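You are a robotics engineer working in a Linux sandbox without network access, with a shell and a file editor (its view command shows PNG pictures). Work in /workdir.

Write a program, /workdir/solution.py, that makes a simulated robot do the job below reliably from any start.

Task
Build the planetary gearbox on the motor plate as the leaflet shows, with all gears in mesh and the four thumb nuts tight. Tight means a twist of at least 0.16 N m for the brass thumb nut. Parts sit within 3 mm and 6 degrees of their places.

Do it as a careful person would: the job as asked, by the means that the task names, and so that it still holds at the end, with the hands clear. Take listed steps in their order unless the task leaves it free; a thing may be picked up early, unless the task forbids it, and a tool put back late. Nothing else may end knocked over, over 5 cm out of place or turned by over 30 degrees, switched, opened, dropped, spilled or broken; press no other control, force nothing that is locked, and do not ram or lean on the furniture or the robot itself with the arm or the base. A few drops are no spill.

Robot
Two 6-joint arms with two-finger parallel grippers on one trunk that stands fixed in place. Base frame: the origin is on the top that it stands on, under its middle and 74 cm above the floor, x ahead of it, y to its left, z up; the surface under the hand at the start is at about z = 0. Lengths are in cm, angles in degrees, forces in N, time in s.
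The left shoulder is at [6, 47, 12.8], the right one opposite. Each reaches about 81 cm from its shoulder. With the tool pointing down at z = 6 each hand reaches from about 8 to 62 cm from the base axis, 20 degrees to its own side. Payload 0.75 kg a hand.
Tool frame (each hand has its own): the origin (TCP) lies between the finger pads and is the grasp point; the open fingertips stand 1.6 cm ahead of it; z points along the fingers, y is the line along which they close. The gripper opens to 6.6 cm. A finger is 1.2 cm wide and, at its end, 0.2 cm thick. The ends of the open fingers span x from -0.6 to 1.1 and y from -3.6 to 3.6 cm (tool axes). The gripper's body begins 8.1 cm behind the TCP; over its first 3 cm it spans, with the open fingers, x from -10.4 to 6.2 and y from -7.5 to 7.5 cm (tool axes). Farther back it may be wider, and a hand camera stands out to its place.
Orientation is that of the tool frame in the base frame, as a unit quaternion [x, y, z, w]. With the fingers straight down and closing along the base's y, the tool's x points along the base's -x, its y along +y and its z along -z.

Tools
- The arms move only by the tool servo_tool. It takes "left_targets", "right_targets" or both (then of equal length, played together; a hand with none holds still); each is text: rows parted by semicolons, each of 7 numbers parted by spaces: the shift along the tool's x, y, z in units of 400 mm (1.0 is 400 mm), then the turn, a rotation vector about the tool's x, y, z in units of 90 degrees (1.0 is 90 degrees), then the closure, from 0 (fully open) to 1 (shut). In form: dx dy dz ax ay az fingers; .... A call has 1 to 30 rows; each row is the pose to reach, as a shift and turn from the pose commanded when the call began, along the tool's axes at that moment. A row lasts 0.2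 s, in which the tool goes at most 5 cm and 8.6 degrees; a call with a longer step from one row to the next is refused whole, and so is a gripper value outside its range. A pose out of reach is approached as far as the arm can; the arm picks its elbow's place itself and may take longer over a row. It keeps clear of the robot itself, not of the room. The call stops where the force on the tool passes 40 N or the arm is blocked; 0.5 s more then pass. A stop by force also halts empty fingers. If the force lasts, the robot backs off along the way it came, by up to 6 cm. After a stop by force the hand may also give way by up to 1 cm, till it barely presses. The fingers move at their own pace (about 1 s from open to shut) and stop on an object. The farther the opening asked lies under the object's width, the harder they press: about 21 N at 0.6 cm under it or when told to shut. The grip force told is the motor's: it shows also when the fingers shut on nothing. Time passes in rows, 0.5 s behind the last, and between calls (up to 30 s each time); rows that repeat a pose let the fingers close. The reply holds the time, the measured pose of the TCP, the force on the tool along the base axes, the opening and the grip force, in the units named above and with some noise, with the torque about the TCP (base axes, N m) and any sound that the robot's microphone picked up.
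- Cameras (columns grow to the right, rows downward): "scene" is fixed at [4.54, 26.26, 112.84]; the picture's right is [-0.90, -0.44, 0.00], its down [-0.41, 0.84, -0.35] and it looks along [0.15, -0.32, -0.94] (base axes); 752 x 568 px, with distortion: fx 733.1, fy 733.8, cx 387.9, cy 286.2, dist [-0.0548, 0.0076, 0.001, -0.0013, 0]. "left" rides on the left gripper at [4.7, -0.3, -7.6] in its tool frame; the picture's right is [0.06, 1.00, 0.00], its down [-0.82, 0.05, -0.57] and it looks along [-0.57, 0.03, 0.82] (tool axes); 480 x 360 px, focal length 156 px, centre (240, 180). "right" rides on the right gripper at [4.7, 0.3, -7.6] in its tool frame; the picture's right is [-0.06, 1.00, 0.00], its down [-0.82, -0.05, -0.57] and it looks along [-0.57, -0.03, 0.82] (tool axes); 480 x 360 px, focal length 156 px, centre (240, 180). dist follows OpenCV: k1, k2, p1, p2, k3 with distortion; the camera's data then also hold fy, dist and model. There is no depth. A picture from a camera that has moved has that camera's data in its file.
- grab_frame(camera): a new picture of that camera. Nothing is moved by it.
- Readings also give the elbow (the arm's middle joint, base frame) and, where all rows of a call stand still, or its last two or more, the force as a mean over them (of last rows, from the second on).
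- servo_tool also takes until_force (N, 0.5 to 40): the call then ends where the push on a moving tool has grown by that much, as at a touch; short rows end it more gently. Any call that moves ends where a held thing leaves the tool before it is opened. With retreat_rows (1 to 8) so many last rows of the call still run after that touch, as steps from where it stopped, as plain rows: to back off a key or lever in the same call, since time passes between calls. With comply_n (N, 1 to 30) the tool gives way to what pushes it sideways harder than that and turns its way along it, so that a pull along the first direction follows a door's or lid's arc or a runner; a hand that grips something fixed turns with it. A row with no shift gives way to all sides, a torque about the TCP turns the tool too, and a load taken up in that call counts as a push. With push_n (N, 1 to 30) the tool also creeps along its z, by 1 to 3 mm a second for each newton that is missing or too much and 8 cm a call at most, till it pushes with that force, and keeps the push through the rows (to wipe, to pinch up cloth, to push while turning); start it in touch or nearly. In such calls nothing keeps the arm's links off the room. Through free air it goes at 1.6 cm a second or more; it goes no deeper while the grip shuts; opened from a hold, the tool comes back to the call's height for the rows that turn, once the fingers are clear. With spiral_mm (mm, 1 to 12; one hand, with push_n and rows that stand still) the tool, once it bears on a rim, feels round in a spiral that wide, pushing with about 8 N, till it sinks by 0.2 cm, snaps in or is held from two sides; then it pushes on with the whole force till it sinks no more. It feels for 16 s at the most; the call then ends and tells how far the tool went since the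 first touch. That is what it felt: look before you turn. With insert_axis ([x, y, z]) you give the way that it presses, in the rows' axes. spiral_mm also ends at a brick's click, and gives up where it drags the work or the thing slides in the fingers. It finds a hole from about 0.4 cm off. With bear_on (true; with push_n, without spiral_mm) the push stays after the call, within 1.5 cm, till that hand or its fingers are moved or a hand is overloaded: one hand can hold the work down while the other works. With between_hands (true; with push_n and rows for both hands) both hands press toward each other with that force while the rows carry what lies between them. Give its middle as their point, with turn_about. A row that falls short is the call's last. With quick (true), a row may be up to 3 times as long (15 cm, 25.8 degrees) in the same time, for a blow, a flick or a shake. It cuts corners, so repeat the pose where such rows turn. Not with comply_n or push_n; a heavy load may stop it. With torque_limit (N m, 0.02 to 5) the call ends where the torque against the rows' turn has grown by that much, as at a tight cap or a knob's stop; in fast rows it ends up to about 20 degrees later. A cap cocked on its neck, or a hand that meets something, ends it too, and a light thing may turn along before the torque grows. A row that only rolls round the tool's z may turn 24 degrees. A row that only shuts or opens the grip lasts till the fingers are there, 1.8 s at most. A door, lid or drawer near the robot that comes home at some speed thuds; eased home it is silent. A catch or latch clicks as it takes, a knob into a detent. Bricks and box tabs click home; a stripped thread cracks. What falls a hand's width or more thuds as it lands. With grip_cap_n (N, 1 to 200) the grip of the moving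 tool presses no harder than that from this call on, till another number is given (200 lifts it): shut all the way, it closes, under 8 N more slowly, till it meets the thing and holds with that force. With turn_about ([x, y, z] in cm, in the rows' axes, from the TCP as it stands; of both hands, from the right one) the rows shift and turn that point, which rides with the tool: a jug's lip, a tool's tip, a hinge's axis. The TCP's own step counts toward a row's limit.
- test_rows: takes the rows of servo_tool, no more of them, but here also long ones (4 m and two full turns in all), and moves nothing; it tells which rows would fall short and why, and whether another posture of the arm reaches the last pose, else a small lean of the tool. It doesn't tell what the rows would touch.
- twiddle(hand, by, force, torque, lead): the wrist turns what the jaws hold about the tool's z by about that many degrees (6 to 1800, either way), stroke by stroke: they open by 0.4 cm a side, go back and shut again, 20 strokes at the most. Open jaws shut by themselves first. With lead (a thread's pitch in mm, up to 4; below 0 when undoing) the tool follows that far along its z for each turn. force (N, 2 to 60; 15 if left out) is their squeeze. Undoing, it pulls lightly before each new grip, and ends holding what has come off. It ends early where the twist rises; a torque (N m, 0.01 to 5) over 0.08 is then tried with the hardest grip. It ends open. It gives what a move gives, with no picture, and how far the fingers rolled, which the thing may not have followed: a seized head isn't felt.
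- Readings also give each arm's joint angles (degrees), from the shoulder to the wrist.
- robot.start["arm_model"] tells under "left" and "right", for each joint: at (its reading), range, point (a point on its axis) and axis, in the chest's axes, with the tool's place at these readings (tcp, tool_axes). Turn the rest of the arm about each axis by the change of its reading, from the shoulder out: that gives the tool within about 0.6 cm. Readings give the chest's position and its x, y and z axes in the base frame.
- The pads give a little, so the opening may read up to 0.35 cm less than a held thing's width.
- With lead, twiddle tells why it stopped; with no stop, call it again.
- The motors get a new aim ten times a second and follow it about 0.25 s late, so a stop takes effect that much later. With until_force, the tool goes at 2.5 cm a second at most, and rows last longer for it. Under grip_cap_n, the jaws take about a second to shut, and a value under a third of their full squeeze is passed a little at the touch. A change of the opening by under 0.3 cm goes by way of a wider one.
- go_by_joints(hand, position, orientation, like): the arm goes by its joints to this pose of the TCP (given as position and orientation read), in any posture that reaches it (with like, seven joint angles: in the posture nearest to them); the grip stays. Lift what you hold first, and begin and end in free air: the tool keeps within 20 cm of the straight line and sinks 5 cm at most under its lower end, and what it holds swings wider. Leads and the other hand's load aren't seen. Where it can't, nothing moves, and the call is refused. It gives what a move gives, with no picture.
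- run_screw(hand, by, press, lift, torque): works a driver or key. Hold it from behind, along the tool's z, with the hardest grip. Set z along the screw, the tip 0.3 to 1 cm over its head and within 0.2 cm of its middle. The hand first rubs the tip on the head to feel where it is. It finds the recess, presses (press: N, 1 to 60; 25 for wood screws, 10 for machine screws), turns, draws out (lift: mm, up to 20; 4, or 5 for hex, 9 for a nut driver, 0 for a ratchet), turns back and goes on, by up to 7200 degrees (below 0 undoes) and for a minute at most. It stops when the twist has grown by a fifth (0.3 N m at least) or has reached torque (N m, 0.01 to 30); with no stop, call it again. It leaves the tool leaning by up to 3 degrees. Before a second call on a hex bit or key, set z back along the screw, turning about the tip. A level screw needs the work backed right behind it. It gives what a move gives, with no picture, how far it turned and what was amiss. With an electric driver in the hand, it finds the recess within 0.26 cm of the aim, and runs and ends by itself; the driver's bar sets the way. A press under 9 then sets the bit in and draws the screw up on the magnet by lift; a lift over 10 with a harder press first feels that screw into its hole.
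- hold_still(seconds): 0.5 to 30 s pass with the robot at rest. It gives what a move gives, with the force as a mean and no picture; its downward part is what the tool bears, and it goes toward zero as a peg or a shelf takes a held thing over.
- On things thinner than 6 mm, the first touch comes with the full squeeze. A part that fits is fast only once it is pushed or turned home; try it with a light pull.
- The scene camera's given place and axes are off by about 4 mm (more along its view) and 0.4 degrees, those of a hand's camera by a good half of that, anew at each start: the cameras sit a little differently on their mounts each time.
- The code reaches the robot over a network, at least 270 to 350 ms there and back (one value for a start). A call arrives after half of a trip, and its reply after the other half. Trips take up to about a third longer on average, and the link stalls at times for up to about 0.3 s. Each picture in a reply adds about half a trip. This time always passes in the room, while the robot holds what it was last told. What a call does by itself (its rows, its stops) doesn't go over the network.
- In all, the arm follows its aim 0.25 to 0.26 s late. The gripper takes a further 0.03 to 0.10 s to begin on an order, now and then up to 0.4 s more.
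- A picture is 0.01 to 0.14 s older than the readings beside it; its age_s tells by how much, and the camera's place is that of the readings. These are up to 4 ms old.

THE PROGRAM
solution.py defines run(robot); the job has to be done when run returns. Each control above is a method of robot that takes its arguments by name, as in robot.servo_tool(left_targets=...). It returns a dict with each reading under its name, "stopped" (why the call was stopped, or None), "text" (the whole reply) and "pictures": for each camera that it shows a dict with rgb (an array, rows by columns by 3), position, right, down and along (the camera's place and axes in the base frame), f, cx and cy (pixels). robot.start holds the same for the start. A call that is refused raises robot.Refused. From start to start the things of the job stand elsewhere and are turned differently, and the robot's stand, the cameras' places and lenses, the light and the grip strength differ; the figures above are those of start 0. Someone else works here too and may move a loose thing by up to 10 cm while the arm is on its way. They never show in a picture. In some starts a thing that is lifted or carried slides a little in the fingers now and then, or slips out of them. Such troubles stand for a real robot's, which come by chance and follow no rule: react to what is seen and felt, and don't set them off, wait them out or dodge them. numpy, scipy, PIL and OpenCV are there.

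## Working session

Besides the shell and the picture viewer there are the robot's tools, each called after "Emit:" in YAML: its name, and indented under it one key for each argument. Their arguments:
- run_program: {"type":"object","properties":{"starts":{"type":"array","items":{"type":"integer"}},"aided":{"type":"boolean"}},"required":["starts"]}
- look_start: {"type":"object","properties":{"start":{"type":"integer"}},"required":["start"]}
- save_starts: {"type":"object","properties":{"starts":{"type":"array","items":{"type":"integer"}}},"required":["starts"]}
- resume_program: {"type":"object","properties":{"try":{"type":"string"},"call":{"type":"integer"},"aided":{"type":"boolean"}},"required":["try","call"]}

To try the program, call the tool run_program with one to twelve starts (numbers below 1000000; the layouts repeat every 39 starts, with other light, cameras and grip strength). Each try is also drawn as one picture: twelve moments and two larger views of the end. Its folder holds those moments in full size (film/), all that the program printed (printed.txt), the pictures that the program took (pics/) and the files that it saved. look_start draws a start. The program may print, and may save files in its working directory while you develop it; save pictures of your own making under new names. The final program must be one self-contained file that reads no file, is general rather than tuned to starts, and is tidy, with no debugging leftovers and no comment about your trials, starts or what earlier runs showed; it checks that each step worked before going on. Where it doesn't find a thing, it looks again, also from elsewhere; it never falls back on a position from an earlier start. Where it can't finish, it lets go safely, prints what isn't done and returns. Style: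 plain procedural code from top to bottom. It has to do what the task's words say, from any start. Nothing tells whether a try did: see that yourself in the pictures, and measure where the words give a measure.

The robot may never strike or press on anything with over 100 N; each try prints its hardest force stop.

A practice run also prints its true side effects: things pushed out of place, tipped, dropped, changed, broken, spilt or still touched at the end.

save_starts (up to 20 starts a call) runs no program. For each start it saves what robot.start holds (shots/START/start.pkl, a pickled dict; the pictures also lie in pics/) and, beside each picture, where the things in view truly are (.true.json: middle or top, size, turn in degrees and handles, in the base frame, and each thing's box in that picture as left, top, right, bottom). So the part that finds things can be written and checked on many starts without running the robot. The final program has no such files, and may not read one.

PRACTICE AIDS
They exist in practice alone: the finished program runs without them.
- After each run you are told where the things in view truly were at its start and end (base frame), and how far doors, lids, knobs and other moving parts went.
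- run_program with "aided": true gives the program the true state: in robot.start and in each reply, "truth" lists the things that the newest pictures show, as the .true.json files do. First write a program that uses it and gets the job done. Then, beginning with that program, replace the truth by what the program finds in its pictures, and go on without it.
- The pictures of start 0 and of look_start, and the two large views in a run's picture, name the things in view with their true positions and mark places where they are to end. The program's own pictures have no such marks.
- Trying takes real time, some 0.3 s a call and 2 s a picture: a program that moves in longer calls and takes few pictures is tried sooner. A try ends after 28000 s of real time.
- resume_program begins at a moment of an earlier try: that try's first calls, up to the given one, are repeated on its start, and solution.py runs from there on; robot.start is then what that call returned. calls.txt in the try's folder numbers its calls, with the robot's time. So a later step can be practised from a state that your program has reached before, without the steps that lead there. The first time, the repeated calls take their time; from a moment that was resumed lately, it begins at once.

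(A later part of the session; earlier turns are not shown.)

```bash
cd /workdir && cat src/h_job.py
```

```text
# ---------------------------------------------------------------- taking parts up and putting them down

def carry_to(hand, frame, far=False):
    """Brings the held part to a pose; False if it is no longer held, or if a long way is blocked."""
    goal = within_reach(hand, frame @ invert(ARM[hand]['held']['grip']))
    if far:
        return travel(hand, goal) and holds(hand)
    glide(hand, goal)
    return holds(hand)


def away_from_foot(hand):
    """A step that takes the tool out from the arm's foot, if it is close to it."""
    heading, distance = stance(hand, tool_now(hand))[:2]
    return polar(np.clip(FOOT_RADIUS + 4.5 - distance, 0, 1.5), heading)


def rise(hand, height):
    """Raises the fingertips to this height."""
    tool = tool_now(hand)
    glide(hand, within_reach(hand, shifted(tool, UP * max(height + TIP - tool[2, 3], 0) + away_from_foot(hand))), 1.5)


def let_go(hand, height):
    """Opens the fingers a little, easing the tips off the part if they catch on it, and raises them."""
    arm = ARM[hand]
    opening = PARTS[arm['held']['kind']]['grip'][2] + 0.8
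    set_opening(hand, opening)
    for _ in range(3):
        if arm['width'] < opening - 0.25:
            say('   CAUGHT', arm['width'])
            set_opening(hand, 0)
            glide(hand, shifted(tool_now(hand), UP * 0.2))
            set_opening(hand, opening)
    arm['held'] = None
    rise(hand, height)


def take_hold(hand, move, frame):
    """Shuts the fingers on a part that has this pose; False if they don't hold it."""
    set_opening(hand, 0)
    grip = invert(tool_now(hand)) @ frame
    grip[1, 3] = invert(move['hold'])[1, 3]
    ARM[hand]['held'] = {'kind': move['part']['kind'], 'grip': grip, 'taken': grip, 'tilt': move.get('tilt', 0)}
    return holds(hand)


def study_held(hand):
    """Looks how the part sits in the fingers, and turns a gear's frame so that its x points at a tooth."""
    view, held = look(hand), ARM[hand]['held']
    fit_held(hand, view)
    if held['kind'] in ('planet', 'ring'):
        turn = pose(rot_z(tooth_turn(view, view['tool'] @ held['grip'], held['kind'])), 0)
        held.update(grip=held['grip'] @ turn, taken=held['taken'] @ turn)


def locate(view, part, place, close):
    """Where a picture shows a listed part that is near this place, or None. Notes it if the part has fallen over."""
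    kind, tilt = part['kind'], part['tilt'] or None
    fallen = 'rests' in PARTS[kind] and not tilt and fallen_pose(view, kind, place * [1, 1, close, 1])
    if fallen:
        say('   FALLEN', fallen[0] / DEG, fallen[1])
        part.update(tilt=fallen[0], place=fallen[1][:3] * [1, 1, 0], turn=fallen[1][3], tried=[], doubts=0)
        return None
    turns = np.arange(0, 90, 4) if kind == 'brace' else [0, -15, 15] if tilt else [0]
    spread = 0.08 if tilt else 0.2 if close else 0.25 if view['name'] in JOB['placers'] else 0.6
    fit = fit_part(view, kind, best_match(view, kind, place, 0.5 if close else 1.5, np.array(turns) * DEG, tilt),
                   place * [1, 1, not tilt, 1], [1, 1, spread], tilt=tilt)
    say('   locate', fit['x'][:3], round(fit['x'][3] / DEG, 1), round(fit['share'], 2), int(fit['seen'].sum()), len(fit['seen']), 'by', fit['x'][:3] - place[:3])
    if fit['share'] > (0.4 if close else 0.58) and fit['seen'].mean() > 0.3:
        return fit['x']
    part.update(tilt=0, evidence=0, weight=0, arms=0, doubts=part['doubts'] + (not tilt))
    JOB['lost'].append(kind)
    return None


def straddle(hand, move, place):
    """Brings the open fingers round a part; gives its pose, or None if it isn't seen between them."""
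    part = move['part']
    frame = resting(part['kind'], place, part['tilt'])
    for _ in range(3):
        if not glide(hand, frame @ move['hold']) and away_from_foot(hand).any():
            glide(hand, shifted(frame @ move['hold'], away_from_foot(hand)))
            glide(hand, frame @ move['hold'], 0.3)
        place = locate(look(hand), part, place, True)
        if place is None:
            return None
        frame = resting(part['kind'], place, part['tilt'])
        miss = abs((invert(tool_now(hand)) @ frame @ move['hold'])[:3, 3])
        if (miss < [0.2, 0.3, 0.22]).all():
            break
    say('   miss', miss)
    return frame if (miss < 0.65).all() else None


def pick(hand, move):
    """Takes a part from the table; False if it isn't there as listed or isn't held."""
    part = move['part']
    kind, listed = part['kind'], np.r_[part['place'], move['turn']]
    part['tried'].append(move['key'])
    want_opening(hand, PARTS[kind]['grip'][2] + OPEN_BY)
    if not travel(hand, within_reach(hand, resting(kind, listed, part['tilt']) @ move['hold'] @ pose(np.eye(3), -UP * HOVER))):
        return False
    view = look(hand)
    place = locate(view, part, listed, False)
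    note_parts(view)
    if place is None:
        say('   NOT THERE')
        return False
    part['place'] = place[:3] * [1, 1, 0]
    if np.linalg.norm(part['place'] - listed[:3]) > 1.2:
        return False
    frame = straddle(hand, move, place)
    if frame is None:
        say('   NOT THERE close')
        rise(hand, HOVER + 1)
        note_parts(look(hand))
        return False
    if take_hold(hand, move, frame):
        glide(hand, shifted(tool_now(hand), UP * 2.5 + away_from_foot(hand)))
    if not holds(hand):
        say('   NOT HELD', ARM[hand]['width'])
        let_go(hand, HOVER + 1)
        return False
    JOB['parts'] = [other for other in JOB['parts'] if other is not part]
    if not part['tilt']:
        study_held(hand)
    return True


def put_down(hand, spots=(), relays=0):
    """Sets the held part on the first of these spots, or else the nearest bare one, that suits its grip; lists it there."""
    held = ARM[hand]['held']
    kind = held['kind']
    for spot in [*spots, *free_spots(kind, [hand], tool_now(hand)[:3, 3])]:
        frames = [resting(kind, np.r_[spot, turn], held['tilt']) for turn in TURNS]
        tools = [frame @ invert(held['grip']) for frame in frames]
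        costs = crowding(kind, spot, tools) + [strain(hand, tool) for tool in tools]
        frame = frames[costs.argmin()]
        say('   put', spot, round(costs.min(), 1))
        if holds(hand) and costs.min() < 8 and carry_to(hand, shifted(frame, UP * HOVER), True):
            if carry_to(hand, shifted(frame, UP * 0.6)):
                carry_to(hand, shifted(frame, -UP * 0.3))
            place = apply(tool_now(hand) @ held['grip'], UP * PARTS[kind]['height'] / 2)
            let_go(hand, HOVER + 1)
            JOB['parts'].append(dict(loose_part(kind, place, 20, 1e-3, np.exp(4j * TURNS[costs.argmin()])), relays=relays))
        if not holds(hand):
            return


# ---------------------------------------------------------------- fitting parts on the plate

CLEAR_OF_PINS = PLATE_TOP + PIN_TOP + 1
THREAD_PITCH, STROKE_END = 0.125, 160 * DEG
SNUG, TIGHT = 0.13, 0.16  # N m


def see_plate(hand):
    """Takes a picture, and notes the plate's pose as this arm now finds it."""
    view, held = look(hand), ARM[hand]['held']
    bare = dict(view, image=view['image'].copy())
    bare['image'][cv2.dilate(np.uint8(masks_of(view)['ring'] > 0), np.ones((5, 5))) > 0] = np.nan
    if held and held['kind'] != 'ring':
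        rim = np.concatenate([circle(radius + 0.2, z, 16)[:, :3] for radius, z in PARTS[held['kind']]['profile']])
        cover(bare, camera_mount(hand), apply(held['grip'], rim))
    fit = fit_plate(bare, invert(plate_frame()) @ view['camera'], (7, 4, 2, 2), np.r_[[0.5 * DEG] * 3, [0.25] * 3])
    say('   plate', fit['x'] * [57, 57, 57, 1, 1, 1], fit['sides'], round(fit['share'], 2), int(fit['seen'].sum()))
    ARM[hand]['plate'] = view['camera'] @ invert(fit['camera'])
    return dict(view, camera=fit['camera'])


def meshing_turn(kind, index, turn, phase):
    """The turn near this one at which a gear's teeth fall between those already there, plus a share of a tooth."""
    toward = (index + 0.5) * np.pi / 2
    if kind == 'planet':
        wanted = toward + np.pi - (np.pi - (toward - JOB['sun turn']) * 12) / 18
    elif kind == 'ring':
        wanted = toward + (toward - JOB['sun turn']) * 12 / 48
    else:
        return turn
    pitch = 2 * np.pi / PARTS[kind]['teeth']
    return turn + wrap(wanted - turn, pitch) + phase * pitch


def over_seat(hand, move, height):
    """The pose of a part that stands over its seat, this high above the plate."""
    kind, index = move['part']['kind'], move['index']
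    turn = meshing_turn(kind, index, move['end turn'] - JOB['plate'][2], move.get('phase', 0))
    return ARM[hand]['plate'] @ standing(np.r_[seat_of(kind, index)[:2], height, turn])


def held_place(hand, move):
    """The held part's foot: how far it is off its seat's axis along the plate's x and y, and how high above the plate."""
    foot = (invert(ARM[hand]['plate']) @ tool_now(hand) @ ARM[hand]['held']['grip'])[:3, 3]
    return foot - seat_of(move['part']['kind'], move['index']) * [1, 1, 0]


def stir_down(hand, move, height, stir, lead=0):
    """Stirs the held part down to a height, aiming beside its seat by lead; True if it gets there."""
    held = ARM[hand]['held']
    wiggle = {'planet': 2.5, 'ring': 1, 'brace': 1}.get(held['kind'], 0) * DEG
    work_in(hand, held['grip'][:3, 3], over_seat(hand, move, height)[:3, 3] + lead, stir, wiggle)
    say('   worked', held_place(hand, move), round(height, 2), force(hand))
    return held_place(hand, move)[2] < height + 0.2


def enter(hand, move):
    """Works the held part onto its pin, or its teeth between the others; False if it won't go or is lost."""
    kind, lead = move['part']['kind'], np.zeros(3)
    entry = PARTS[kind]['entry']
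    for attempt, move['phase'] in enumerate((0, 0, 0.25, -0.25, 0.5, 0)):
        if not carry_to(hand, over_seat(hand, move, entry + 1)):
            return False
        fit_held(hand, see_plate(hand))
        say('   above', held_place(hand, move), tru(kind, over_seat(hand, move, 0)))
        sunk = stir_down(hand, move, entry - 0.5, 0.25 + 0.04 * attempt, lead)
        if kind == 'nut':
            sunk = np.hypot(*held_place(hand, move)[:2]) < 0.22
        elif sunk and entry == PIN_TOP:
            stir_down(hand, move, entry - 1.2, 0.15)
            sunk = held_place(hand, move)[2] < entry - 0.8
        if sunk:
            return holds(hand)
        lead = np.clip(lead - 0.6 * held_place(hand, move), -0.3, 0.3) * [1, 1, 0]
    return False


def press_home(hand, move):
    """Lowers a part that has gone in to its seat, stirring where it sticks; True if the arm feels it there."""
    seat = PARTS[move['part']['kind']]['seat']
    carry_to(hand, over_seat(hand, move, seat - 0.2))
    for stir in (0.15, 0.25, 0):
        if not holds(hand):
            break
        see_plate(hand)
        x, y, height = held_place(hand, move)
        say('   down', held_place(hand, move), force(hand), tru(move['part']['kind'], over_seat(hand, move, 0)))
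        if height < seat + 0.25 and np.hypot(x, y) < 0.5:
            return True
        if stir:
            stir_down(hand, move, seat - 0.3, stir)
    return False


def tighten(hand):
    """Twists the held nut on in small steps until it resists well; gives the twist that was read twice."""
    twists = [0, 0]
    for _ in range(9):
        if twists[-2] < TIGHT + 0.09 and not roll(hand, ARM[hand]['q'][5] + 6 * DEG, 3 * DEG):
            twists = sorted(twists + [ARM[hand]['twist']])
    say('   twists', np.array(twists[2:]))
    return twists[-2]


def screw_down(hand, move):
    """Runs the nut down stroke by stroke. True when it has come the whole way and, gripped anew, is found tight."""
    arm, nut = ARM[hand], PARTS['nut']
    trim, snug = np.zeros(6), False
    for _ in range(20):
        start = arm['q'][5]
        if snug and tighten(hand) > TIGHT + 0.05:
            return move['turns'] > 4.5
        snug = not snug and 'torque' in (roll(hand, STROKE_END, 12 * DEG, torque_limit=SNUG) or '')
        move['turns'] = move.get('turns', 0) + (arm['q'][5] - start) / (2 * np.pi)
        say('   stroke', round(move['turns'], 2), snug, held_place(hand, move), arm['width'], 'tz %.2f' % arm['twist'])
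        height = max(PIN_TOP - move['turns'] * THREAD_PITCH, nut['seat'])
        aim = joints_for(hand, over_seat(hand, move, height + nut['grip'][0] + TIP) @ pose(facing(0), 0))
        want_opening(hand, nut['grip'][2] + 0.85)
        rest_at(hand, aim + trim)
        roll(hand, 0 if snug else -STROKE_END, 23 * DEG)
        trim += 0.3 * (aim - arm['q'])
        want_opening(hand, 0)
        rest_at(hand, aim + trim)
        if not holds(hand):
            break
    return False


def seat_gap(hand, move):
    """Looks at a part that has been let go; gives how far it stands over its seat, or None if the picture doesn't tell."""
    kind, view = move['part']['kind'], see_plate(hand)
    if kind in ('sun', 'planet'):
        JOB['sun turn'] = tooth_turn(view, pose(np.eye(3), seat_of('sun', 0)), 'sun')
    place = np.r_[seat_of(kind, move['index']), 45 * DEG]
    fit = fit_part(view, kind, place, place, [0.05, 0.05, 0.5], (5, 3, 2, 1.5))
    say('   seated', fit['x'][:3] - place[:3], round(fit['share'], 2), tru(kind, over_seat(hand, move, 0)))
    return fit['x'][2] - place[2] if fit['share'] > 0.55 and kind != 'spacer' else None


def fit_on(hand, move):
    """Fits the held part and checks it; takes it again where it doesn't sit. False if it is lost or still in the hand."""
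    arm, kind = ARM[hand], move['part']['kind']
    arm['plate'] = plate_frame()
    if not carry_to(hand, over_seat(hand, move, PIN_TOP + 2), True):
        return False
    fit_held(hand, see_plate(hand))
    if PARTS[kind]['entry'] < PIN_TOP:
        carry_to(hand, over_seat(hand, move, PIN_TOP + 1))
    for attempt in range(3):
        entered = holds(hand) and enter(hand, move)
        if holds(hand) and not entered:
            return False
        felt = entered and (screw_down if kind == 'nut' else press_home)(hand, move)
        height = held_place(hand, move)[2] if holds(hand) else PARTS[kind]['seat'] + 0.4 * (kind == 'nut')
        let_go(hand, CLEAR_OF_PINS)
        gap = seat_gap(hand, move)
        if gap is None and felt and (kind in ('planet', 'spacer', 'nut') or attempt == 2):
            return True
        if gap is not None and (gap < 0.65 if felt else gap < 0.45 and kind != 'nut'):
            return True
        say('   RETRY', kind, felt, gap, height)
        know_command(hand)
        frame = over_seat(hand, move, height if gap is None else PARTS[kind]['seat'] + gap)
        glide(hand, frame @ move['hold'])
        if not take_hold(hand, move, frame):
            return False
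        study_held(hand)
    return False


# ---------------------------------------------------------------- the job

def count_built(kind):
    return sum(done == kind for done, index in JOB['built'])


def missing(kind):
    """How many parts of a kind are neither on the plate nor listed without doubt."""
    return PARTS[kind]['count'] - count_built(kind) - sum(part['evidence'] > 0.25 and not part['doubts'] for part in candidates(kind))


def look_round(kind, near):
    """Looks for a part from over the place where it was."""
    hand = min(HANDS, key=lambda one: np.hypot(*(near - ARM[one]['shoulder'])[:2]) - 12 * (one == JOB['busy']))
    heading, distance = stance(hand, pose(facing(0), near))[:2]
    for yaw in (0, 100, -100):
        if missing(kind) > 0:
            take_turn(hand)
            want_opening(hand, FULL_OPENING)
            travel(hand, within_reach(hand, stance_pose(hand, [heading, max(distance, 19), 25, yaw * DEG, 5 * DEG])))
            note_parts(look(hand))
            say('   look round', yaw, missing(kind))


def look_everywhere():
    JOB['surveys'] += 1
    for view in survey((0, 50, -50)[JOB['surveys'] % 3]):
        note_parts(dict(view, camera=shifted(view['camera'], JOB['scene shift'] * (view['name'] == 'scene'))))


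def make_move(move):
    """Takes a part onto the plate or to another spot, and looks for it if it isn't there or is lost on the way."""
    part, hand = move['part'], move['key'][0]
    say('MOVE', part['kind'], part['place'][:2], hand, move['key'][1], move.get('index', move.get('spots')), round(move['cost'], 1), round(part['tilt'] / DEG), tru(part['kind'], pose(np.eye(3), part['place'])))
    take_turn(hand)
    if not pick(hand, move):
        look_round(part['kind'], part['place'])
        return
    if 'index' in move and fit_on(hand, move):
        JOB['built'].append((part['kind'], move['index']))
    if holds(hand):
        say('ASIDE' if 'index' in move else '   relay')
        put_down(hand, move.get('spots', ()), part['relays'] + bool(move.get('spots')))
    if ARM[hand]['held'] and not holds(hand):
        say('LOST', part['kind'], tool_now(hand)[:3, 3], ARM[hand]['width'])
        JOB['lost'].append(part['kind'])
        let_go(hand, CLEAR_OF_PINS)
        look_round(part['kind'], tool_now(hand)[:3, 3])
        say('   ', [(t['centre'], t['tilt']) for t in JOB['robot'].truth if t['name'] == NAMES[part['kind']]])


def fit_all(kind):
    """Gets all parts of a kind onto the plate; False if that can't be done."""
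    JOB['surveys'] = 0
    for _ in range(5 * PARTS[kind]['count'] + 6):
        if count_built(kind) == PARTS[kind]['count'] or any(holds(hand) for hand in HANDS):
            break
        move = choose_move(kind)
        if move and move['part']['doubts'] <= JOB['surveys']:
            make_move(move)
        elif JOB['surveys'] < 3:
            say('SURVEY')
            look_everywhere()
        else:
            break
    return count_built(kind) == PARTS[kind]['count']


def run(robot):
    set_up(robot)
    try:
        if not get_ready():
            print('The motor plate was not found.')
        else:
            for kind in PARTS:
                if not fit_all(kind):
                    break
    except robot.Refused as refusal:
        print('The robot refused a call:', refusal)
    for hand in HANDS:
        if holds(hand):
            put_down(hand)
    take_turn(None)
    left = ['%d %s' % (part['count'] - count_built(kind), kind) for kind, part in PARTS.items() if count_built(kind) < part['count']]
    print('Not fitted: ' + ', '.join(left) if left else 'The gearbox is built and its four nuts are tight.')
```

```bash
cd /workdir && cat src/c_sight.py src/d_parts.py src/e_survey.py
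```

```text
# ---------------------------------------------------------------- edges in the hand cameras' pictures

def project(view, camera, points):
    local = (points - camera[:3, 3]) @ camera[:3, :3]
    return local[..., :2] / np.maximum(local[..., 2:], 0.05) * view['f'] + view['centre']


def cover(view, camera, points, margin=5):
    """Blanks the part of the picture behind the hull of these points."""
    hull = cv2.convexHull(np.clip(project(view, camera, points), -4000, 4000).round().astype(np.int32))
    mask = np.zeros(view['image'].shape[:2], np.uint8)
    cv2.fillConvexPoly(mask, hull, 1)
    cv2.polylines(mask, [hull], True, 1, margin)
    view['image'][mask > 0] = np.nan


def plain_view(name, picture):
    """A picture, freed of its lens's distortion, with its camera where the robot says it is."""
    image, f, centre = picture['rgb'].astype(np.float32), picture['f'], np.array([picture['cx'], picture['cy']])
    if picture.get('dist') is not None:
        lens = np.array([[f, 0, centre[0]], [0, picture.get('fy', f), centre[1]], [0, 0, 1]])
        image = cv2.undistort(image, lens, np.array(picture['dist'], float), None, lens * [1, f / lens[1, 1], 1])
    return {'name': name, 'image': cv2.GaussianBlur(image, (0, 0), 0.55), 'camera': given_camera(picture), 'f': f, 'centre': centre}


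def place_view(view):
    """Puts a hand camera's view where the arm's errors, as known by now, say it was taken."""
    view['tool'] = true_tool(view['name'], view['q'])
    view['camera'] = view['tool'] @ camera_mount(view['name'])
    return view


def make_view(hand, picture, fingers=False):
    arm, view = ARM[hand], plain_view(hand, picture)
    view.update(q=inverse(hand, shifted(view['camera'], -arm['camera shift']) @ invert(arm['drawn mount'])))
    place_view(view)
    for side in () if fingers else (-1, 1):
        for corners in (FINGER_CORNERS, FINGER_BOSS):
            cover(view, camera_mount(hand), (corners + [0, arm['width'] / 2, 0]) * [1, side, 1], 3)
    return view


def sample(image, pixels):
    """The picture's colours at these pixels; nan where it is blanked or ends."""
    flat = pixels.reshape(-1, pixels.shape[-2], 2).astype(np.float32)
    colours = cv2.remap(image, flat, None, cv2.INTER_LINEAR, borderValue=[np.nan] * 4)
    return colours.reshape(pixels.shape[:-1] + image.shape[2:])


def edge_normals(view, camera, edges):
    """Edges are rows of (point, tangent, colour weights); the normals point to their right."""
    pixels = project(view, camera, edges[:, :3])
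    along = project(view, camera, edges[:, :3] + 1e-3 * edges[:, 3:6]) - pixels
    return pixels, along[:, ::-1] * [-1, 1] / (np.linalg.norm(along, axis=1, keepdims=True) + 1e-12)


def contrast(change, edges):
    """How strongly a change of colour across each edge is of the kind expected; any kind, if it has no weights."""
    weights = edges[:, None, 6:]
    return np.where(weights.any(-1), (change * weights).sum(-1), np.sqrt((change ** 2).mean(-1)))


def shade_gain(colours):
    """Edges in the shade count for more, by up to three times."""
    return np.clip(120 / (np.nan_to_num(colours.mean(-1), nan=120) + 20), 1, 3)


def snap(view, camera, edges, reach):
    """For each edge point, the best edge within reach pixels across it: pixel, normal and strength."""
    pixels, normals = edge_normals(view, camera, edges)
    steps = np.arange(-reach - 1, reach + 1.01, 0.5)
    colours = sample(view['image'], pixels[:, None] + steps[:, None] * normals[:, None])
    strength = contrast(colours[:, 2:] - colours[:, :-2], edges) * shade_gain(colours[:, len(steps) // 2, None])
    steps = steps[1:-1]
    before, peak, after = strength[:, :-2], strength[:, 1:-1], strength[:, 2:]
    score = np.where((peak >= before) & (peak > after), peak, 0) * np.exp(-0.5 * (steps[1:-1] / reach) ** 2)
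    rows, best = np.arange(len(edges)), score.argmax(1)
    before, peak, after = before[rows, best], peak[rows, best], after[rows, best]
    offsets = steps[1:-1][best] + np.nan_to_num(0.25 * (before - after) / np.minimum(before - 2 * peak + after, -1e-6))
    seen = np.isfinite(strength[:, len(steps) // 2])
    return pixels + offsets[:, None] * normals, normals, np.where(seen, np.where(score[rows, best] > 0, peak, 0), -1)


def fit_edges(views, cameras, edges, x, spread, reaches, faint=6.0, prior=None):
    """Moves x, from which cameras(x) places each view's camera in the model, till the edges lie on the pictures'."""
    prior = x if prior is None else prior
    for reach in reaches:
        models = [edges(camera) for camera in cameras(x)]
        found = [snap(view, camera, model, reach) for view, camera, model in zip(views, cameras(x), models)]
        strength = np.concatenate([one[2] for one in found])

        def misses(y):
            return np.concatenate([((project(view, camera, model[:, :3]) - one[0]) * one[1]).sum(1)
                                   for view, camera, model, one in zip(views, cameras(y), models, found)])

        scale = max(reach / 5, 0.3)
        for _ in range(3):
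            weights = (strength > faint) / np.hypot(scale, misses(x)) / 1.5
            x, information = solve(lambda y: np.r_[misses(y) * weights, (y - prior) / spread], x, 1)
    hits = (strength > faint) & (abs(misses(x)) < 0.8)
    return {'x': x, 'information': information, 'hits': hits, 'seen': strength >= 0,
            'share': hits.sum() / max((strength >= 0).sum(), 1)}


def line(start, end, count, weights=(0, 0, 0)):
    points = np.linspace(start, end, 2 * count + 1)[1::2]
    return np.c_[points, np.tile(np.r_[np.subtract(end, start), weights], (count, 1))]


def circle(radius, z, count, weights=(0, 0, 0), centre=(0, 0, 0)):
    angles = np.arange(count) * 2 * np.pi / count
    return np.c_[polar(radius, angles, z) + centre, polar(1, angles + np.pi / 2), np.tile(weights, (count, 1))]


def seat_camera(hand, pictures):
    """Finds how the hand's camera sits on its mount from the edges of the open fingers."""
    arm, edges = ARM[hand], []
    for start, end in FINGER_EDGES + [0, FULL_OPENING / 2, 0]:
        start, end = start + 0.12 * (end - start), end + 0.15 * (start - end)
        edges += [line(start, end, 30, [-1, 0, 0]), line(end * [1, -1, 1], start * [1, -1, 1], 30, [-1, 0, 0])]
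    views = [make_view(hand, picture, True) for picture in pictures]
    fit = fit_edges(views, lambda x: [arm['drawn mount'] @ twist(x)] * len(views), lambda camera: np.concatenate(edges),
                    np.zeros(6), np.r_[[0.15 * DEG] * 3, [0.25] * 3], (14, 8, 4, 2, 2), 15)
    arm['mount'] = arm['drawn mount'] @ twist(fit['x'])
    return fit['share'] > 0.6


# ---------------------------------------------------------------- the plate, and the arms' errors seen against it

def plate_frame(place=None):
    x, y, yaw = JOB['plate'] if place is None else place
    return pose(rot_z(yaw), [x, y, PLATE_TOP])


def plate_edges(camera):
    """The plate's outline: the lower edge of the sides that face the camera, the upper edge of the others."""
    edges = []
    for angle in np.arange(4) * np.pi / 2:
        out, along = polar(1, angle), polar(PLATE_HALF - 0.15, angle + np.pi / 2)
        middle = out * PLATE_HALF - UP * PLATE_THICK * (camera[:3, 3] @ out > PLATE_HALF)
        edges.append(line(middle - along, middle + along, 50, [1, 0, 0]))
    return np.concatenate(edges)


def fit_plate(view, camera, reaches, spread):
    fit = fit_edges([view], lambda x: [camera @ twist(x)], plate_edges, np.zeros(6), spread, reaches, 10)
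    fit['camera'] = camera @ twist(fit['x'])
    fit['sides'] = int((fit['hits'].reshape(4, -1).sum(1) >= 8).sum())
    return fit


def calibrate(rounds=4):
    """Fits both arms' errors and the plate's place to all sightings of the plate."""
    def misses(x):
        to_plate, out = invert(plate_frame(x[40:])), []
        for sighting in JOB['sightings']:
            hand = sighting['hand']
            errors = x[20 * HANDS.index(hand):][:20]
            camera = to_plate @ true_tool(hand, sighting['q'], errors) @ camera_mount(hand, errors)
            out.append(sighting['root'] @ untwist(invert(sighting['camera']) @ camera))
        return np.array(out)

    x = np.r_[ARM['left']['errors'], ARM['right']['errors'], JOB['plate']]
    prior, spread = np.r_[np.zeros(40), JOB['plate guess']], np.r_[ERROR_SPREAD, ERROR_SPREAD, 3, 3, 0.1]
    weights = 1
    for _ in range(rounds):
        x, _ = solve(lambda y: np.r_[(y - prior) / spread, (weights * misses(y)).ravel()], x, 1)
        weights = 1 / np.sqrt(1 + (misses(x) ** 2).sum(1, keepdims=True) / 30)
    ARM['left']['errors'], ARM['right']['errors'], JOB['plate'] = x[:20], x[20:40], x[40:]


def note_sighting(view, fit):
    scatter = np.linalg.inv(fit['information']) + np.diag(np.r_[[0.06 * DEG] * 3, [0.02] * 3] ** 2)
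    JOB['sightings'].append({'hand': view['name'], 'q': view['q'], 'camera': fit['camera'],
                             'root': np.linalg.cholesky(np.linalg.inv(scatter)).T})


# ---------------------------------------------------------------- the parts' outlines

LIGHTER, REDDER, BLUER, ANY = np.full(3, 1 / 3), np.array([1, -0.5, -0.5]), np.array([0, -0.5, 1.0]), np.zeros(3)


def cylinder(camera, radius, low, high, count, weights):
    """The silhouette of a cylinder round the z axis: a half of each rim and its two sides."""
    distance, bearing, edges = np.hypot(*camera[:2, 3]), np.arctan2(camera[1, 3], camera[0, 3]), []
    for z, end in ((high, 1), (low, -1)):
        rim, over = circle(radius, z, count, weights), np.sign(camera[2, 3] - z)
        rim[:, 3:6] *= over
        edges.append(rim[(rim[:, :2] @ camera[:2, 3] > radius ** 2) != (over == end)])
    if distance > 1.5 * radius:
        half, count = np.arccos(radius / distance), int(np.clip((high - low) * 6, 6, 12))
        edges += [line(polar(radius, bearing + half, low), polar(radius, bearing + half, high), count, weights),
                  line(polar(radius, bearing - half, high), polar(radius, bearing - half, low), count, weights)]
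    return np.concatenate(edges)


def part_edges(kind, camera):
    """The edges of a part that stands at the origin, as this camera sees them."""
    top = PARTS[kind]['height']
    if kind == 'sun':
        edges = [circle(0.26, top - 0.1, 16, [1, 0, 0]), circle(0.94, top, 40)]
    elif kind == 'bearing':
        edges = [circle(0.912, top, 40, -REDDER), circle(0.6, top, 24, REDDER)]
    elif kind == 'planet':
        edges = [circle(0.75, top, 40, [0, 0, 1]), circle(1.48, top, 40)]
    elif kind == 'spacer':
        edges = [cylinder(camera, 0.65, 0, top, 32, LIGHTER), circle(0.46, top, 16, LIGHTER)]
    elif kind == 'nut':
        edges = [cylinder(camera, 1.16, 0.72, top, 32, weights) for weights in (BLUER, ANY)] + [circle(0.41, top, 32)]
    elif kind == 'ring':
        edges = [cylinder(camera, 7.15, 0, top, 120, REDDER), circle(6.3, top, 60)]
    else:
        arm = np.concatenate([circle(1.04, top, 24, centre=[ORBIT, 0, 0])[np.r_[0:9, 16:24]],
                              circle(0.42, top, 12, [0, 0, 1], [ORBIT, 0, 0]),
                              line([1.2, -0.8, top], [2.7, -0.8, top], 5), line([2.7, 0.8, top], [1.2, 0.8, top], 5)])
        edges = [np.c_[arm[:, :3] @ rot_z(angle).T, arm[:, 3:6] @ rot_z(angle).T, arm[:, 6:]] for angle in np.arange(4) * np.pi / 2]
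    return np.concatenate(edges)


def outline_edges(kind, camera):
    """The silhouette and the bore of a small part at the origin, as a camera on any side of it sees them."""
    part, edges = PARTS[kind], []
    discs = [(min(one[0], other[0]), one[1], other[1]) for one, other in zip(part['profile'], part['profile'][1:])]
    for disc in discs:
        outline = cylinder(camera, disc[0] - 0.02, *disc[1:], int(disc[0] * 40), BLUER if kind == 'nut' else LIGHTER)
        rays = camera[:3, 3] - outline[:, :3]
        sight = outline[:, None, :3] + np.linspace(-3, 3, 61)[:, None] * (rays / np.linalg.norm(rays, axis=1, keepdims=True))[:, None]
        clear = np.ones(len(outline), bool)
        for radius, low, high in set(discs) - {disc}:
            clear &= ~((np.hypot(sight[..., 0], sight[..., 1]) < radius) & (sight[..., 2] > low) & (sight[..., 2] < high)).any(1)
        edges.append(outline[clear])
    for z, end in ((part['height'], 1), (0, -1)):
        if kind == 'nut' and (camera[2, 3] - z) * end > 0.25 * np.hypot(*camera[:2, 3]):
            edges.append(circle(0.43 - 0.02 * end, z, 20, LIGHTER * end))
    return np.concatenate(edges)


def standing(x):
    """The pose of an upright part from its x, y, z and turn."""
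    return pose(rot_z(x[3]), x[:3])


def resting(kind, x, tilt):
    """The pose of a part that rests with its middle over x, y on the height z, and its top tilted toward its turn."""
    lowest = min(z * np.cos(tilt) - radius * abs(np.sin(tilt)) for radius, z in PARTS[kind]['profile'])
    return standing(x) @ pose(rot_y(tilt), [-np.sin(tilt) * PARTS[kind]['height'] / 2, 0, -lowest])


def edge_scores(view, frame, edges, shifts):
    """How well a part's edges lie on the picture's, for each of these shifts of its pose."""
    camera = invert(frame) @ view['camera']
    normals = edge_normals(view, camera, edges)[1][:, None]
    pixels = project(view, camera, edges[:, None, :3] + shifts @ frame[:3, :3])
    right, left = (sample(view['image'], pixels + side * normals) for side in (0.8, -0.8))
    return np.nan_to_num(np.tanh(contrast(right - left, edges) * shade_gain((right + left) / 2) / 40)).mean(0)


def best_match(view, kind, place, reach, turns, tilt=None):
    """Slides and turns a part's edges, or with a tilt its outline, over the picture; gives where they fit best."""
    span, best = np.arange(-reach, reach + 1e-6, 0.08), (-1, place)
    shifts = np.stack(np.meshgrid(span, span, [0]), -1).reshape(-1, 3)
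    for turn in turns:
        frame = resting(kind, place + [0, 0, 0, turn], tilt or 0)
        edges = (part_edges if tilt is None else outline_edges)(kind, invert(frame) @ view['camera'])
        scores = edge_scores(view, frame, edges[::2], shifts)
        best = max(best, (scores.max(), place + np.r_[shifts[scores.argmax()], turn]), key=lambda one: one[0])
    return best[1]


def fit_part(view, kind, place, prior, spread, reaches=(3, 2, 1.5), tilt=None):
    spread = np.r_[spread, 0.2 if kind == 'brace' or np.sin(tilt or 0) > 0.1 else 1e-4]
    return fit_edges([view], lambda x: [invert(resting(kind, x, tilt or 0)) @ view['camera']],
                     lambda camera: (part_edges if tilt is None else outline_edges)(kind, camera), place, spread, reaches, prior=prior)


def fit_held(hand, view):
    """Corrects the pose of the held part in the tool's frame; where it isn't as it was taken, tries how it may have slid."""
    held, mount = ARM[hand]['held'], camera_mount(hand)
    spread = np.r_[[1.5 * DEG] * 2, 3 * DEG if held['kind'] == 'brace' else 1e-4, 0.25, 0.1, 0.1]

    def fit_near(grip, x):
        fit = fit_edges([view], lambda y: [invert(grip @ twist(y)) @ mount], lambda camera: part_edges(held['kind'], camera),
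                        x, spread, (5, 3, 2, 1.5), prior=np.zeros(6))
        return fit['share'], grip @ twist(fit['x'])

    share, grip = fit_near(held['taken'], untwist(invert(held['taken']) @ held['grip']))
    say('   held', untwist(invert(held['taken']) @ grip) * [57, 57, 57, 1, 1, 1], round(share, 2), ARM[hand]['width'])
    if share > 0.5:
        held['grip'] = grip
        return
    slides = [pose(rot_y(tilt * DEG), [x, 0, z + 1]) for x in (-0.4, 0, 0.4) for z in (-0.5, 0, 0.5) for tilt in (-8, 0, 8)]
    share, grip = max((fit_near(slide @ shifted(held['grip'], -UP), np.zeros(6)) for slide in slides), key=lambda fit: fit[0])
    if share > 0.72:
        say('   SLID', untwist(invert(held['taken']) @ grip) * [57, 57, 57, 1, 1, 1], round(share, 2))
        held['grip'] = held['taken'] = grip


def tooth_turn(view, frame, kind):
    """How far a gear's teeth are turned in this frame."""
    teeth, colour = PARTS[kind]['teeth'], {'sun': [1, 0, -1], 'planet': [0, 0, 1], 'ring': [-1, 1, 0]}[kind]
    angles = np.arange(teeth * 12) * np.pi / 6 / teeth
    points = apply(frame, polar(PARTS[kind]['pitch_radius'] + np.array([[-0.08], [0], [0.08]]), angles, TOOTH_TOP))
    values = (sample(view['image'], project(view, view['camera'], points)) @ colour).mean(0)
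    values -= np.mean([np.roll(values, k) for k in range(-6, 6)], 0)
    return np.angle(np.nansum(values * np.exp(1j * teeth * angles))) / teeth


# ---------------------------------------------------------------- finding things by their colours

def ground(view, pixels, z):
    """Where the rays through these pixels come down to the height z; nan for rays that stay high."""
    camera = view['camera']
    rays = (pixels - view['centre']) / view['f'] @ camera[:3, :2].T + camera[:3, 2]
    return camera[:3, 3] + rays * (z - camera[2, 3]) / np.where(rays[..., 2:] < -0.15, rays[..., 2:], np.nan)


def learn_wood(views):
    """The colour of the table's wood as each camera renders it, as ratios to its blue."""
    for name in {view['name'] for view in views}:
        grid = np.stack(np.meshgrid(np.arange(5, 42), np.arange(-60, 60), [0]), -1).reshape(1, -1, 3)
        colours = np.concatenate([sample(view['image'], project(view, view['camera'], grid))[0]
                                  for view in views if view['name'] == name])
        colours = colours[(colours[:, 2] > 50) & (colours[:, 0] < 215) & (colours[:, 0] > 1.22 * colours[:, 2])]
        JOB['wood'][name] = np.median(colours / colours[:, 2:], 0) if len(colours) > 30 else np.array([1.5, 1.28, 1])


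def colour_masks(view):
    """Sorts the pixels by how they differ from wood of the same blue and from the wood round them."""
    image = view['image'] + 3
    blue = image[..., 2]
    like = blue[..., None] * JOB['wood'][view['name']]
    like = np.where(like < 205, like, 205 + 50 * np.tanh((like - 205) / 50))
    warmth = (image[..., 0] - like[..., 0]) / (np.maximum(like[..., 0] - blue, 0) + 6)
    yellow = np.log(image[..., 1] / like[..., 1])
    red = np.log(image[..., 0] / like[..., 0]) - yellow
    light = np.log(image.mean(-1))
    wood = (warmth > -0.42) & (yellow < 0.25) & (abs(red) < 0.14) & (blue < 246) & (light > 3.5)
    weight = cv2.blur(np.float32(wood), (41, 41)) + 1e-3
    light -= (cv2.blur(np.float32(np.where(wood, light, 0)), (41, 41)) + 1e-3 * 5) / weight
    white = ((warmth < -0.55) | (blue >= 246)) & (red > -0.4) & (red < 0.05)
    table = (warmth > -0.42) & (abs(yellow) < 0.3) & (abs(red) < 0.3) & (blue < 250) & (light > -1.1)
    return {'wood': wood & (light > -0.9), 'flat': table | (red < -0.45), 'grey': white & (light < -0.2),
            'sun': (red > 0.2) & (yellow > 0.05), 'bearing': (red > 0.08) & (yellow < -0.03),
            'nut': (yellow > 0.28) & (red < 0.2), 'spacer': (light < -0.85) & (yellow < 0.15) & (abs(red) < 0.45),
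            'planet': white & (light > -0.9), 'brace': white & (light > -0.5), 'ring': red < -0.45}


def masks_of(view):
    """The colour masks of a view as pictures that are nan where it is blanked."""
    if 'masks' not in view:
        view['masks'] = {name: mask + 0 * view['image'][..., 0] for name, mask in colour_masks(view).items()}
    return view['masks']


def from_above(view, name, xs, ys, z):
    """A colour mask redrawn on a level grid."""
    points = np.dstack([*np.meshgrid(xs, ys, indexing='ij'), np.full((len(xs), len(ys)), z)])
    return sample(masks_of(view)[name], project(view, view['camera'], points))


def spot_plate(view, near, reach):
    """Where round this place the picture best shows a grey square of the plate's size with wood round it."""
    xs, ys = (np.arange(-half - 10, half + 10, 0.25) + middle for middle, half in zip(near, reach))
    grey, wood = (np.nan_to_num(from_above(view, name, xs, ys, PLATE_TOP)) for name in ('grey', 'wood'))
    inner, outer = (60, 60), (72, 72)
    border = (cv2.blur(wood, outer) * 72 ** 2 - cv2.blur(wood, inner) * 60 ** 2) / (72 ** 2 - 60 ** 2)
    score = (cv2.blur(grey - wood, inner) + 0.5 * border)[40:-40, 40:-40]
    row, column = np.unravel_index(score.argmax(), score.shape)
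    return np.array([xs[row + 40], ys[column + 40], 0]), score.max()


def silhouette(view, kind, frame, margin=0.0):
    low, high = 0.7 * margin * np.array([-1, 1]) * (frame[2, 2] < 0.9) + [0, PARTS[kind]['height']]
    points = [polar(radius + margin, np.arange(24) * np.pi / 12, np.interp(z, [0, PARTS[kind]['height']], [low, high]))
              for radius, z in PARTS[kind]['profile']]
    return cv2.convexHull(np.float32(project(view, view['camera'], apply(frame, np.concatenate(points)))))[:, 0]


def wood_round(view, kind, frame):
    """The share of a part's surroundings that is bare table."""
    margin = 0.3 + 2.5 * np.linalg.norm(frame[:3, 3] - view['camera'][:3, 3]) / view['f']
    return np.nan_to_num(sample(masks_of(view)['wood'], silhouette(view, kind, frame, margin))).mean()


def centroid(outline):
    moments = cv2.moments(outline)
    return np.array([moments['m10'], moments['m01']]) / max(moments['m00'], 1e-6)


def loose_part(kind, place, evidence, weight, arms):
    """An entry for the list of loose parts; arms is a complex number that turns four times as fast as the part."""
    return {'kind': kind, 'place': place * [1, 1, 0], 'evidence': evidence, 'weight': weight, 'arms': weight * arms,
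            'tilt': 0, 'tried': [], 'doubts': 0, 'relays': 0}


def match_patch(view, kind, hull, place, tilt):
    """Centres a part's silhouette on a patch; gives how well the two agree, and the part's place."""
    for _ in range(2):
        middle = centroid(silhouette(view, kind, resting(kind, place, tilt)))
        place = place + np.r_[(ground(view, centroid(hull), 1) - ground(view, middle, 1))[:2], 0, 0]
    if not np.isfinite(place).all():
        return 0, place
    frame = resting(kind, place, tilt)
    outline = silhouette(view, kind, frame)
    shared = cv2.intersectConvexConvex(hull, outline)[0]
    return shared / (cv2.contourArea(hull) + cv2.contourArea(outline) - shared) * wood_round(view, kind, frame) ** 3, place


def find_parts(view):
    """The patches that have a part's colour, size and shape, and wood round them."""
    found = []
    for kind, part in PARTS.items():
        mask = np.uint8(masks_of(view)[kind] > 0)
        labels, boxes, middles = cv2.connectedComponentsWithStats(cv2.dilate(mask, np.ones((2, 2))))[1:]
        for label in np.flatnonzero(boxes[1:, 4] > 20) + 1:
            middle = ground(view, middles[label], part['height'] / 2)
            distance = np.linalg.norm(middle - view['camera'][:3, 3])
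            if not (distance < 0.42 * view['f'] and -12 < middle[0] < 80 and abs(middle[1]) < 90):
                continue
            pixels = np.argwhere((labels == label) & (mask > 0))[:, None, ::-1]
            hull = cv2.convexHull(np.float32(pixels + [[0.4, 0], [-0.4, 0], [0, 0.4], [0, -0.4]]).reshape(-1, 2))[:, 0]
            spread = (ground(view, pixels, middle[2]) - middle) @ [1, 1j, 0]
            start = np.r_[middle[:2], 0, np.angle(np.nansum(spread ** 2)) / 2]
            tilts = (0, 90 * DEG) if kind == 'spacer' and kind in JOB['lost'] else (0,)
            match, place = max((match_patch(view, kind, hull, start, tilt) for tilt in tilts), key=lambda one: one[0])
            if match > 0.35 and part['filled'][0] < len(pixels) / cv2.contourArea(hull) < part['filled'][1]:
                weight = (view['camera'][2, 3] / distance ** 2) ** 2
                found.append(dict(loose_part(kind, place[:3], match ** 2, weight, (spread ** 4).mean()),
                                  pixel=project(view, view['camera'], place[:3] + UP * middle[2])))
    return found


def fallen_pose(view, kind, near):
    """The tilt and the place of a small part that this picture shows fallen over rather than upright, or None."""
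    fits = []
    for tilt in np.array((0,) + PARTS[kind]['rests']) * DEG:
        turns = np.arange(0, 360, 20 if np.sin(tilt) > 0.1 else 360) * DEG
        start = best_match(view, kind, np.r_[near[:3], 0], 1.2, turns, tilt)
        fit = fit_part(view, kind, start, start, [1, 1, 0.1], tilt=tilt)
        frame = resting(kind, fit['x'], tilt)
        score = fit['share'] + edge_scores(view, frame, outline_edges(kind, invert(frame) @ view['camera']), np.zeros((1, 3)))[0]
        fits.append((score + 0.1 * (tilt == 0), tilt, fit, frame))
    score, tilt, fit, frame = max(fits, key=lambda one: one[0])
    say('   rests', ['%.0f: %.2f %.2f' % (one[1] / DEG, one[0], one[2]['share']) for one in fits], round(wood_round(view, kind, frame), 2))
    return (tilt, fit['x']) if tilt and fit['share'] > 0.66 and wood_round(view, kind, frame) > 0.75 else None


def radius_of(kind):
    return max(radius for radius, z in PARTS[kind]['profile'])


def note_parts(view):
    """Adds what a picture shows to the list of loose parts."""
    for new in find_parts(view):
        for old in JOB['parts']:
            if old['kind'] == new['kind'] and np.linalg.norm(old['place'] - new['place']) < radius_of(new['kind']) + 1.1:
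                for name in ('weight', 'evidence', 'arms'):
                    old[name] += new[name]
                old['place'] = old['place'] + (new['place'] - old['place']) * new['weight'] / old['weight']
                break
        else:
            if np.abs(new['place'][:2] - JOB['plate'][:2]).max() > PLATE_HALF:
                JOB['parts'].append(new)


def calibrate_on_parts(hand, views):
    """Fits the errors of an arm that is too far from the plate to the parts that the other cameras have placed."""
    marks = [(view, [new for new in find_parts(view) if any(old['kind'] == new['kind'] for old in JOB['parts'])]) for view in views]
    found = [new for view, some in marks for new in some]

    def places(errors):
        cameras = [dict(view, camera=true_tool(hand, view['q'], errors) @ camera_mount(hand, errors)) for view, some in marks]
        return np.array([ground(camera, new['pixel'], PARTS[new['kind']]['height'] / 2)[:2]
                         for camera, (view, some) in zip(cameras, marks) for new in some])

    errors = ARM[hand]['errors']
    for scale in (5, 4, 3, 2, 1.5, 1, 1, 0.7) if found else ():
        goals = np.array([min((old['place'][:2] for old in JOB['parts'] if old['kind'] == new['kind']),
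                              key=lambda one: np.linalg.norm(one - place)) for new, place in zip(found, places(errors))])
        weights = scale / (scale ** 2 + ((places(errors) - goals) ** 2).sum(1, keepdims=True))
        errors = solve(lambda x: np.r_[x / ERROR_SPREAD, np.nan_to_num(weights * (places(x) - goals)).ravel()], errors, 1)[0]
    ARM[hand]['errors'] = errors


# ---------------------------------------------------------------- the map of what stands on the table

MAP_X, MAP_Y = np.arange(-20, 90, 0.5), np.arange(-100, 100, 0.5)


def robot_posts():
    """The arms' feet and the scene camera's pole as upright tubes: x, y, inner radius, outer radius, top."""
    return [(*arm['shoulder'][:2], -9, radius, top) for arm in ARM.values() for radius, top in ((FOOT_RADIUS, FOOT_TOP), (7.3, 15))
            ] + [(0, 0, -9, 7.3, 3.5), (0, 0, -9, 5.8, 100)]


def map_table(views):
    """The room left at each height. Where no bare table is seen, something rises away from the robot like a leaflet."""
    flat = np.array([from_above(view, 'flat', MAP_X, MAP_Y, 0) for view in views])
    x, y = np.meshgrid(MAP_X, MAP_Y, indexing='ij')
    near = np.array([np.hypot(x - view['camera'][0, 3], y - view['camera'][1, 3]) < 1.3 * view['camera'][2, 3] for view in views])
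    free = (((flat > 0.5) & near).sum(0) > 0.45 * (np.isfinite(flat) & near).sum(0)) | (x < 0)
    free |= np.maximum(abs(x - JOB['plate'][0]), abs(y - JOB['plate'][1])) < PLATE_HALF + 2.5
    for part in JOB['parts']:
        free |= np.hypot(x - part['place'][0], y - part['place'][1]) < radius_of(part['kind']) + 1.7
    for post_x, post_y, _, radius, _ in robot_posts():
        free |= np.hypot(x - post_x, y - post_y) < radius + 1
    taken = cv2.morphologyEx(np.uint8(~free), cv2.MORPH_OPEN, np.ones((3, 3)))
    labels, boxes = cv2.connectedComponentsWithStats(taken)[1:3]
    taken |= cv2.morphologyEx(taken * (boxes[labels, 4] > 1500), cv2.MORPH_CLOSE, np.ones((21, 1)))
    heights = np.zeros(free.shape, np.float32)
    for row in range(1, len(MAP_X)):
        heights[row] = taken[row] * np.clip(heights[row - 1] + 0.5 * 1.7, 2.5, 22)
    layers = [np.uint8(heights > level) for level in range(24)]
    JOB['room'] = np.array([cv2.distanceTransform(1 - layer, cv2.DIST_L2, 3) - cv2.distanceTransform(layer, cv2.DIST_L2, 3)
                            for layer in layers]) / 2
```

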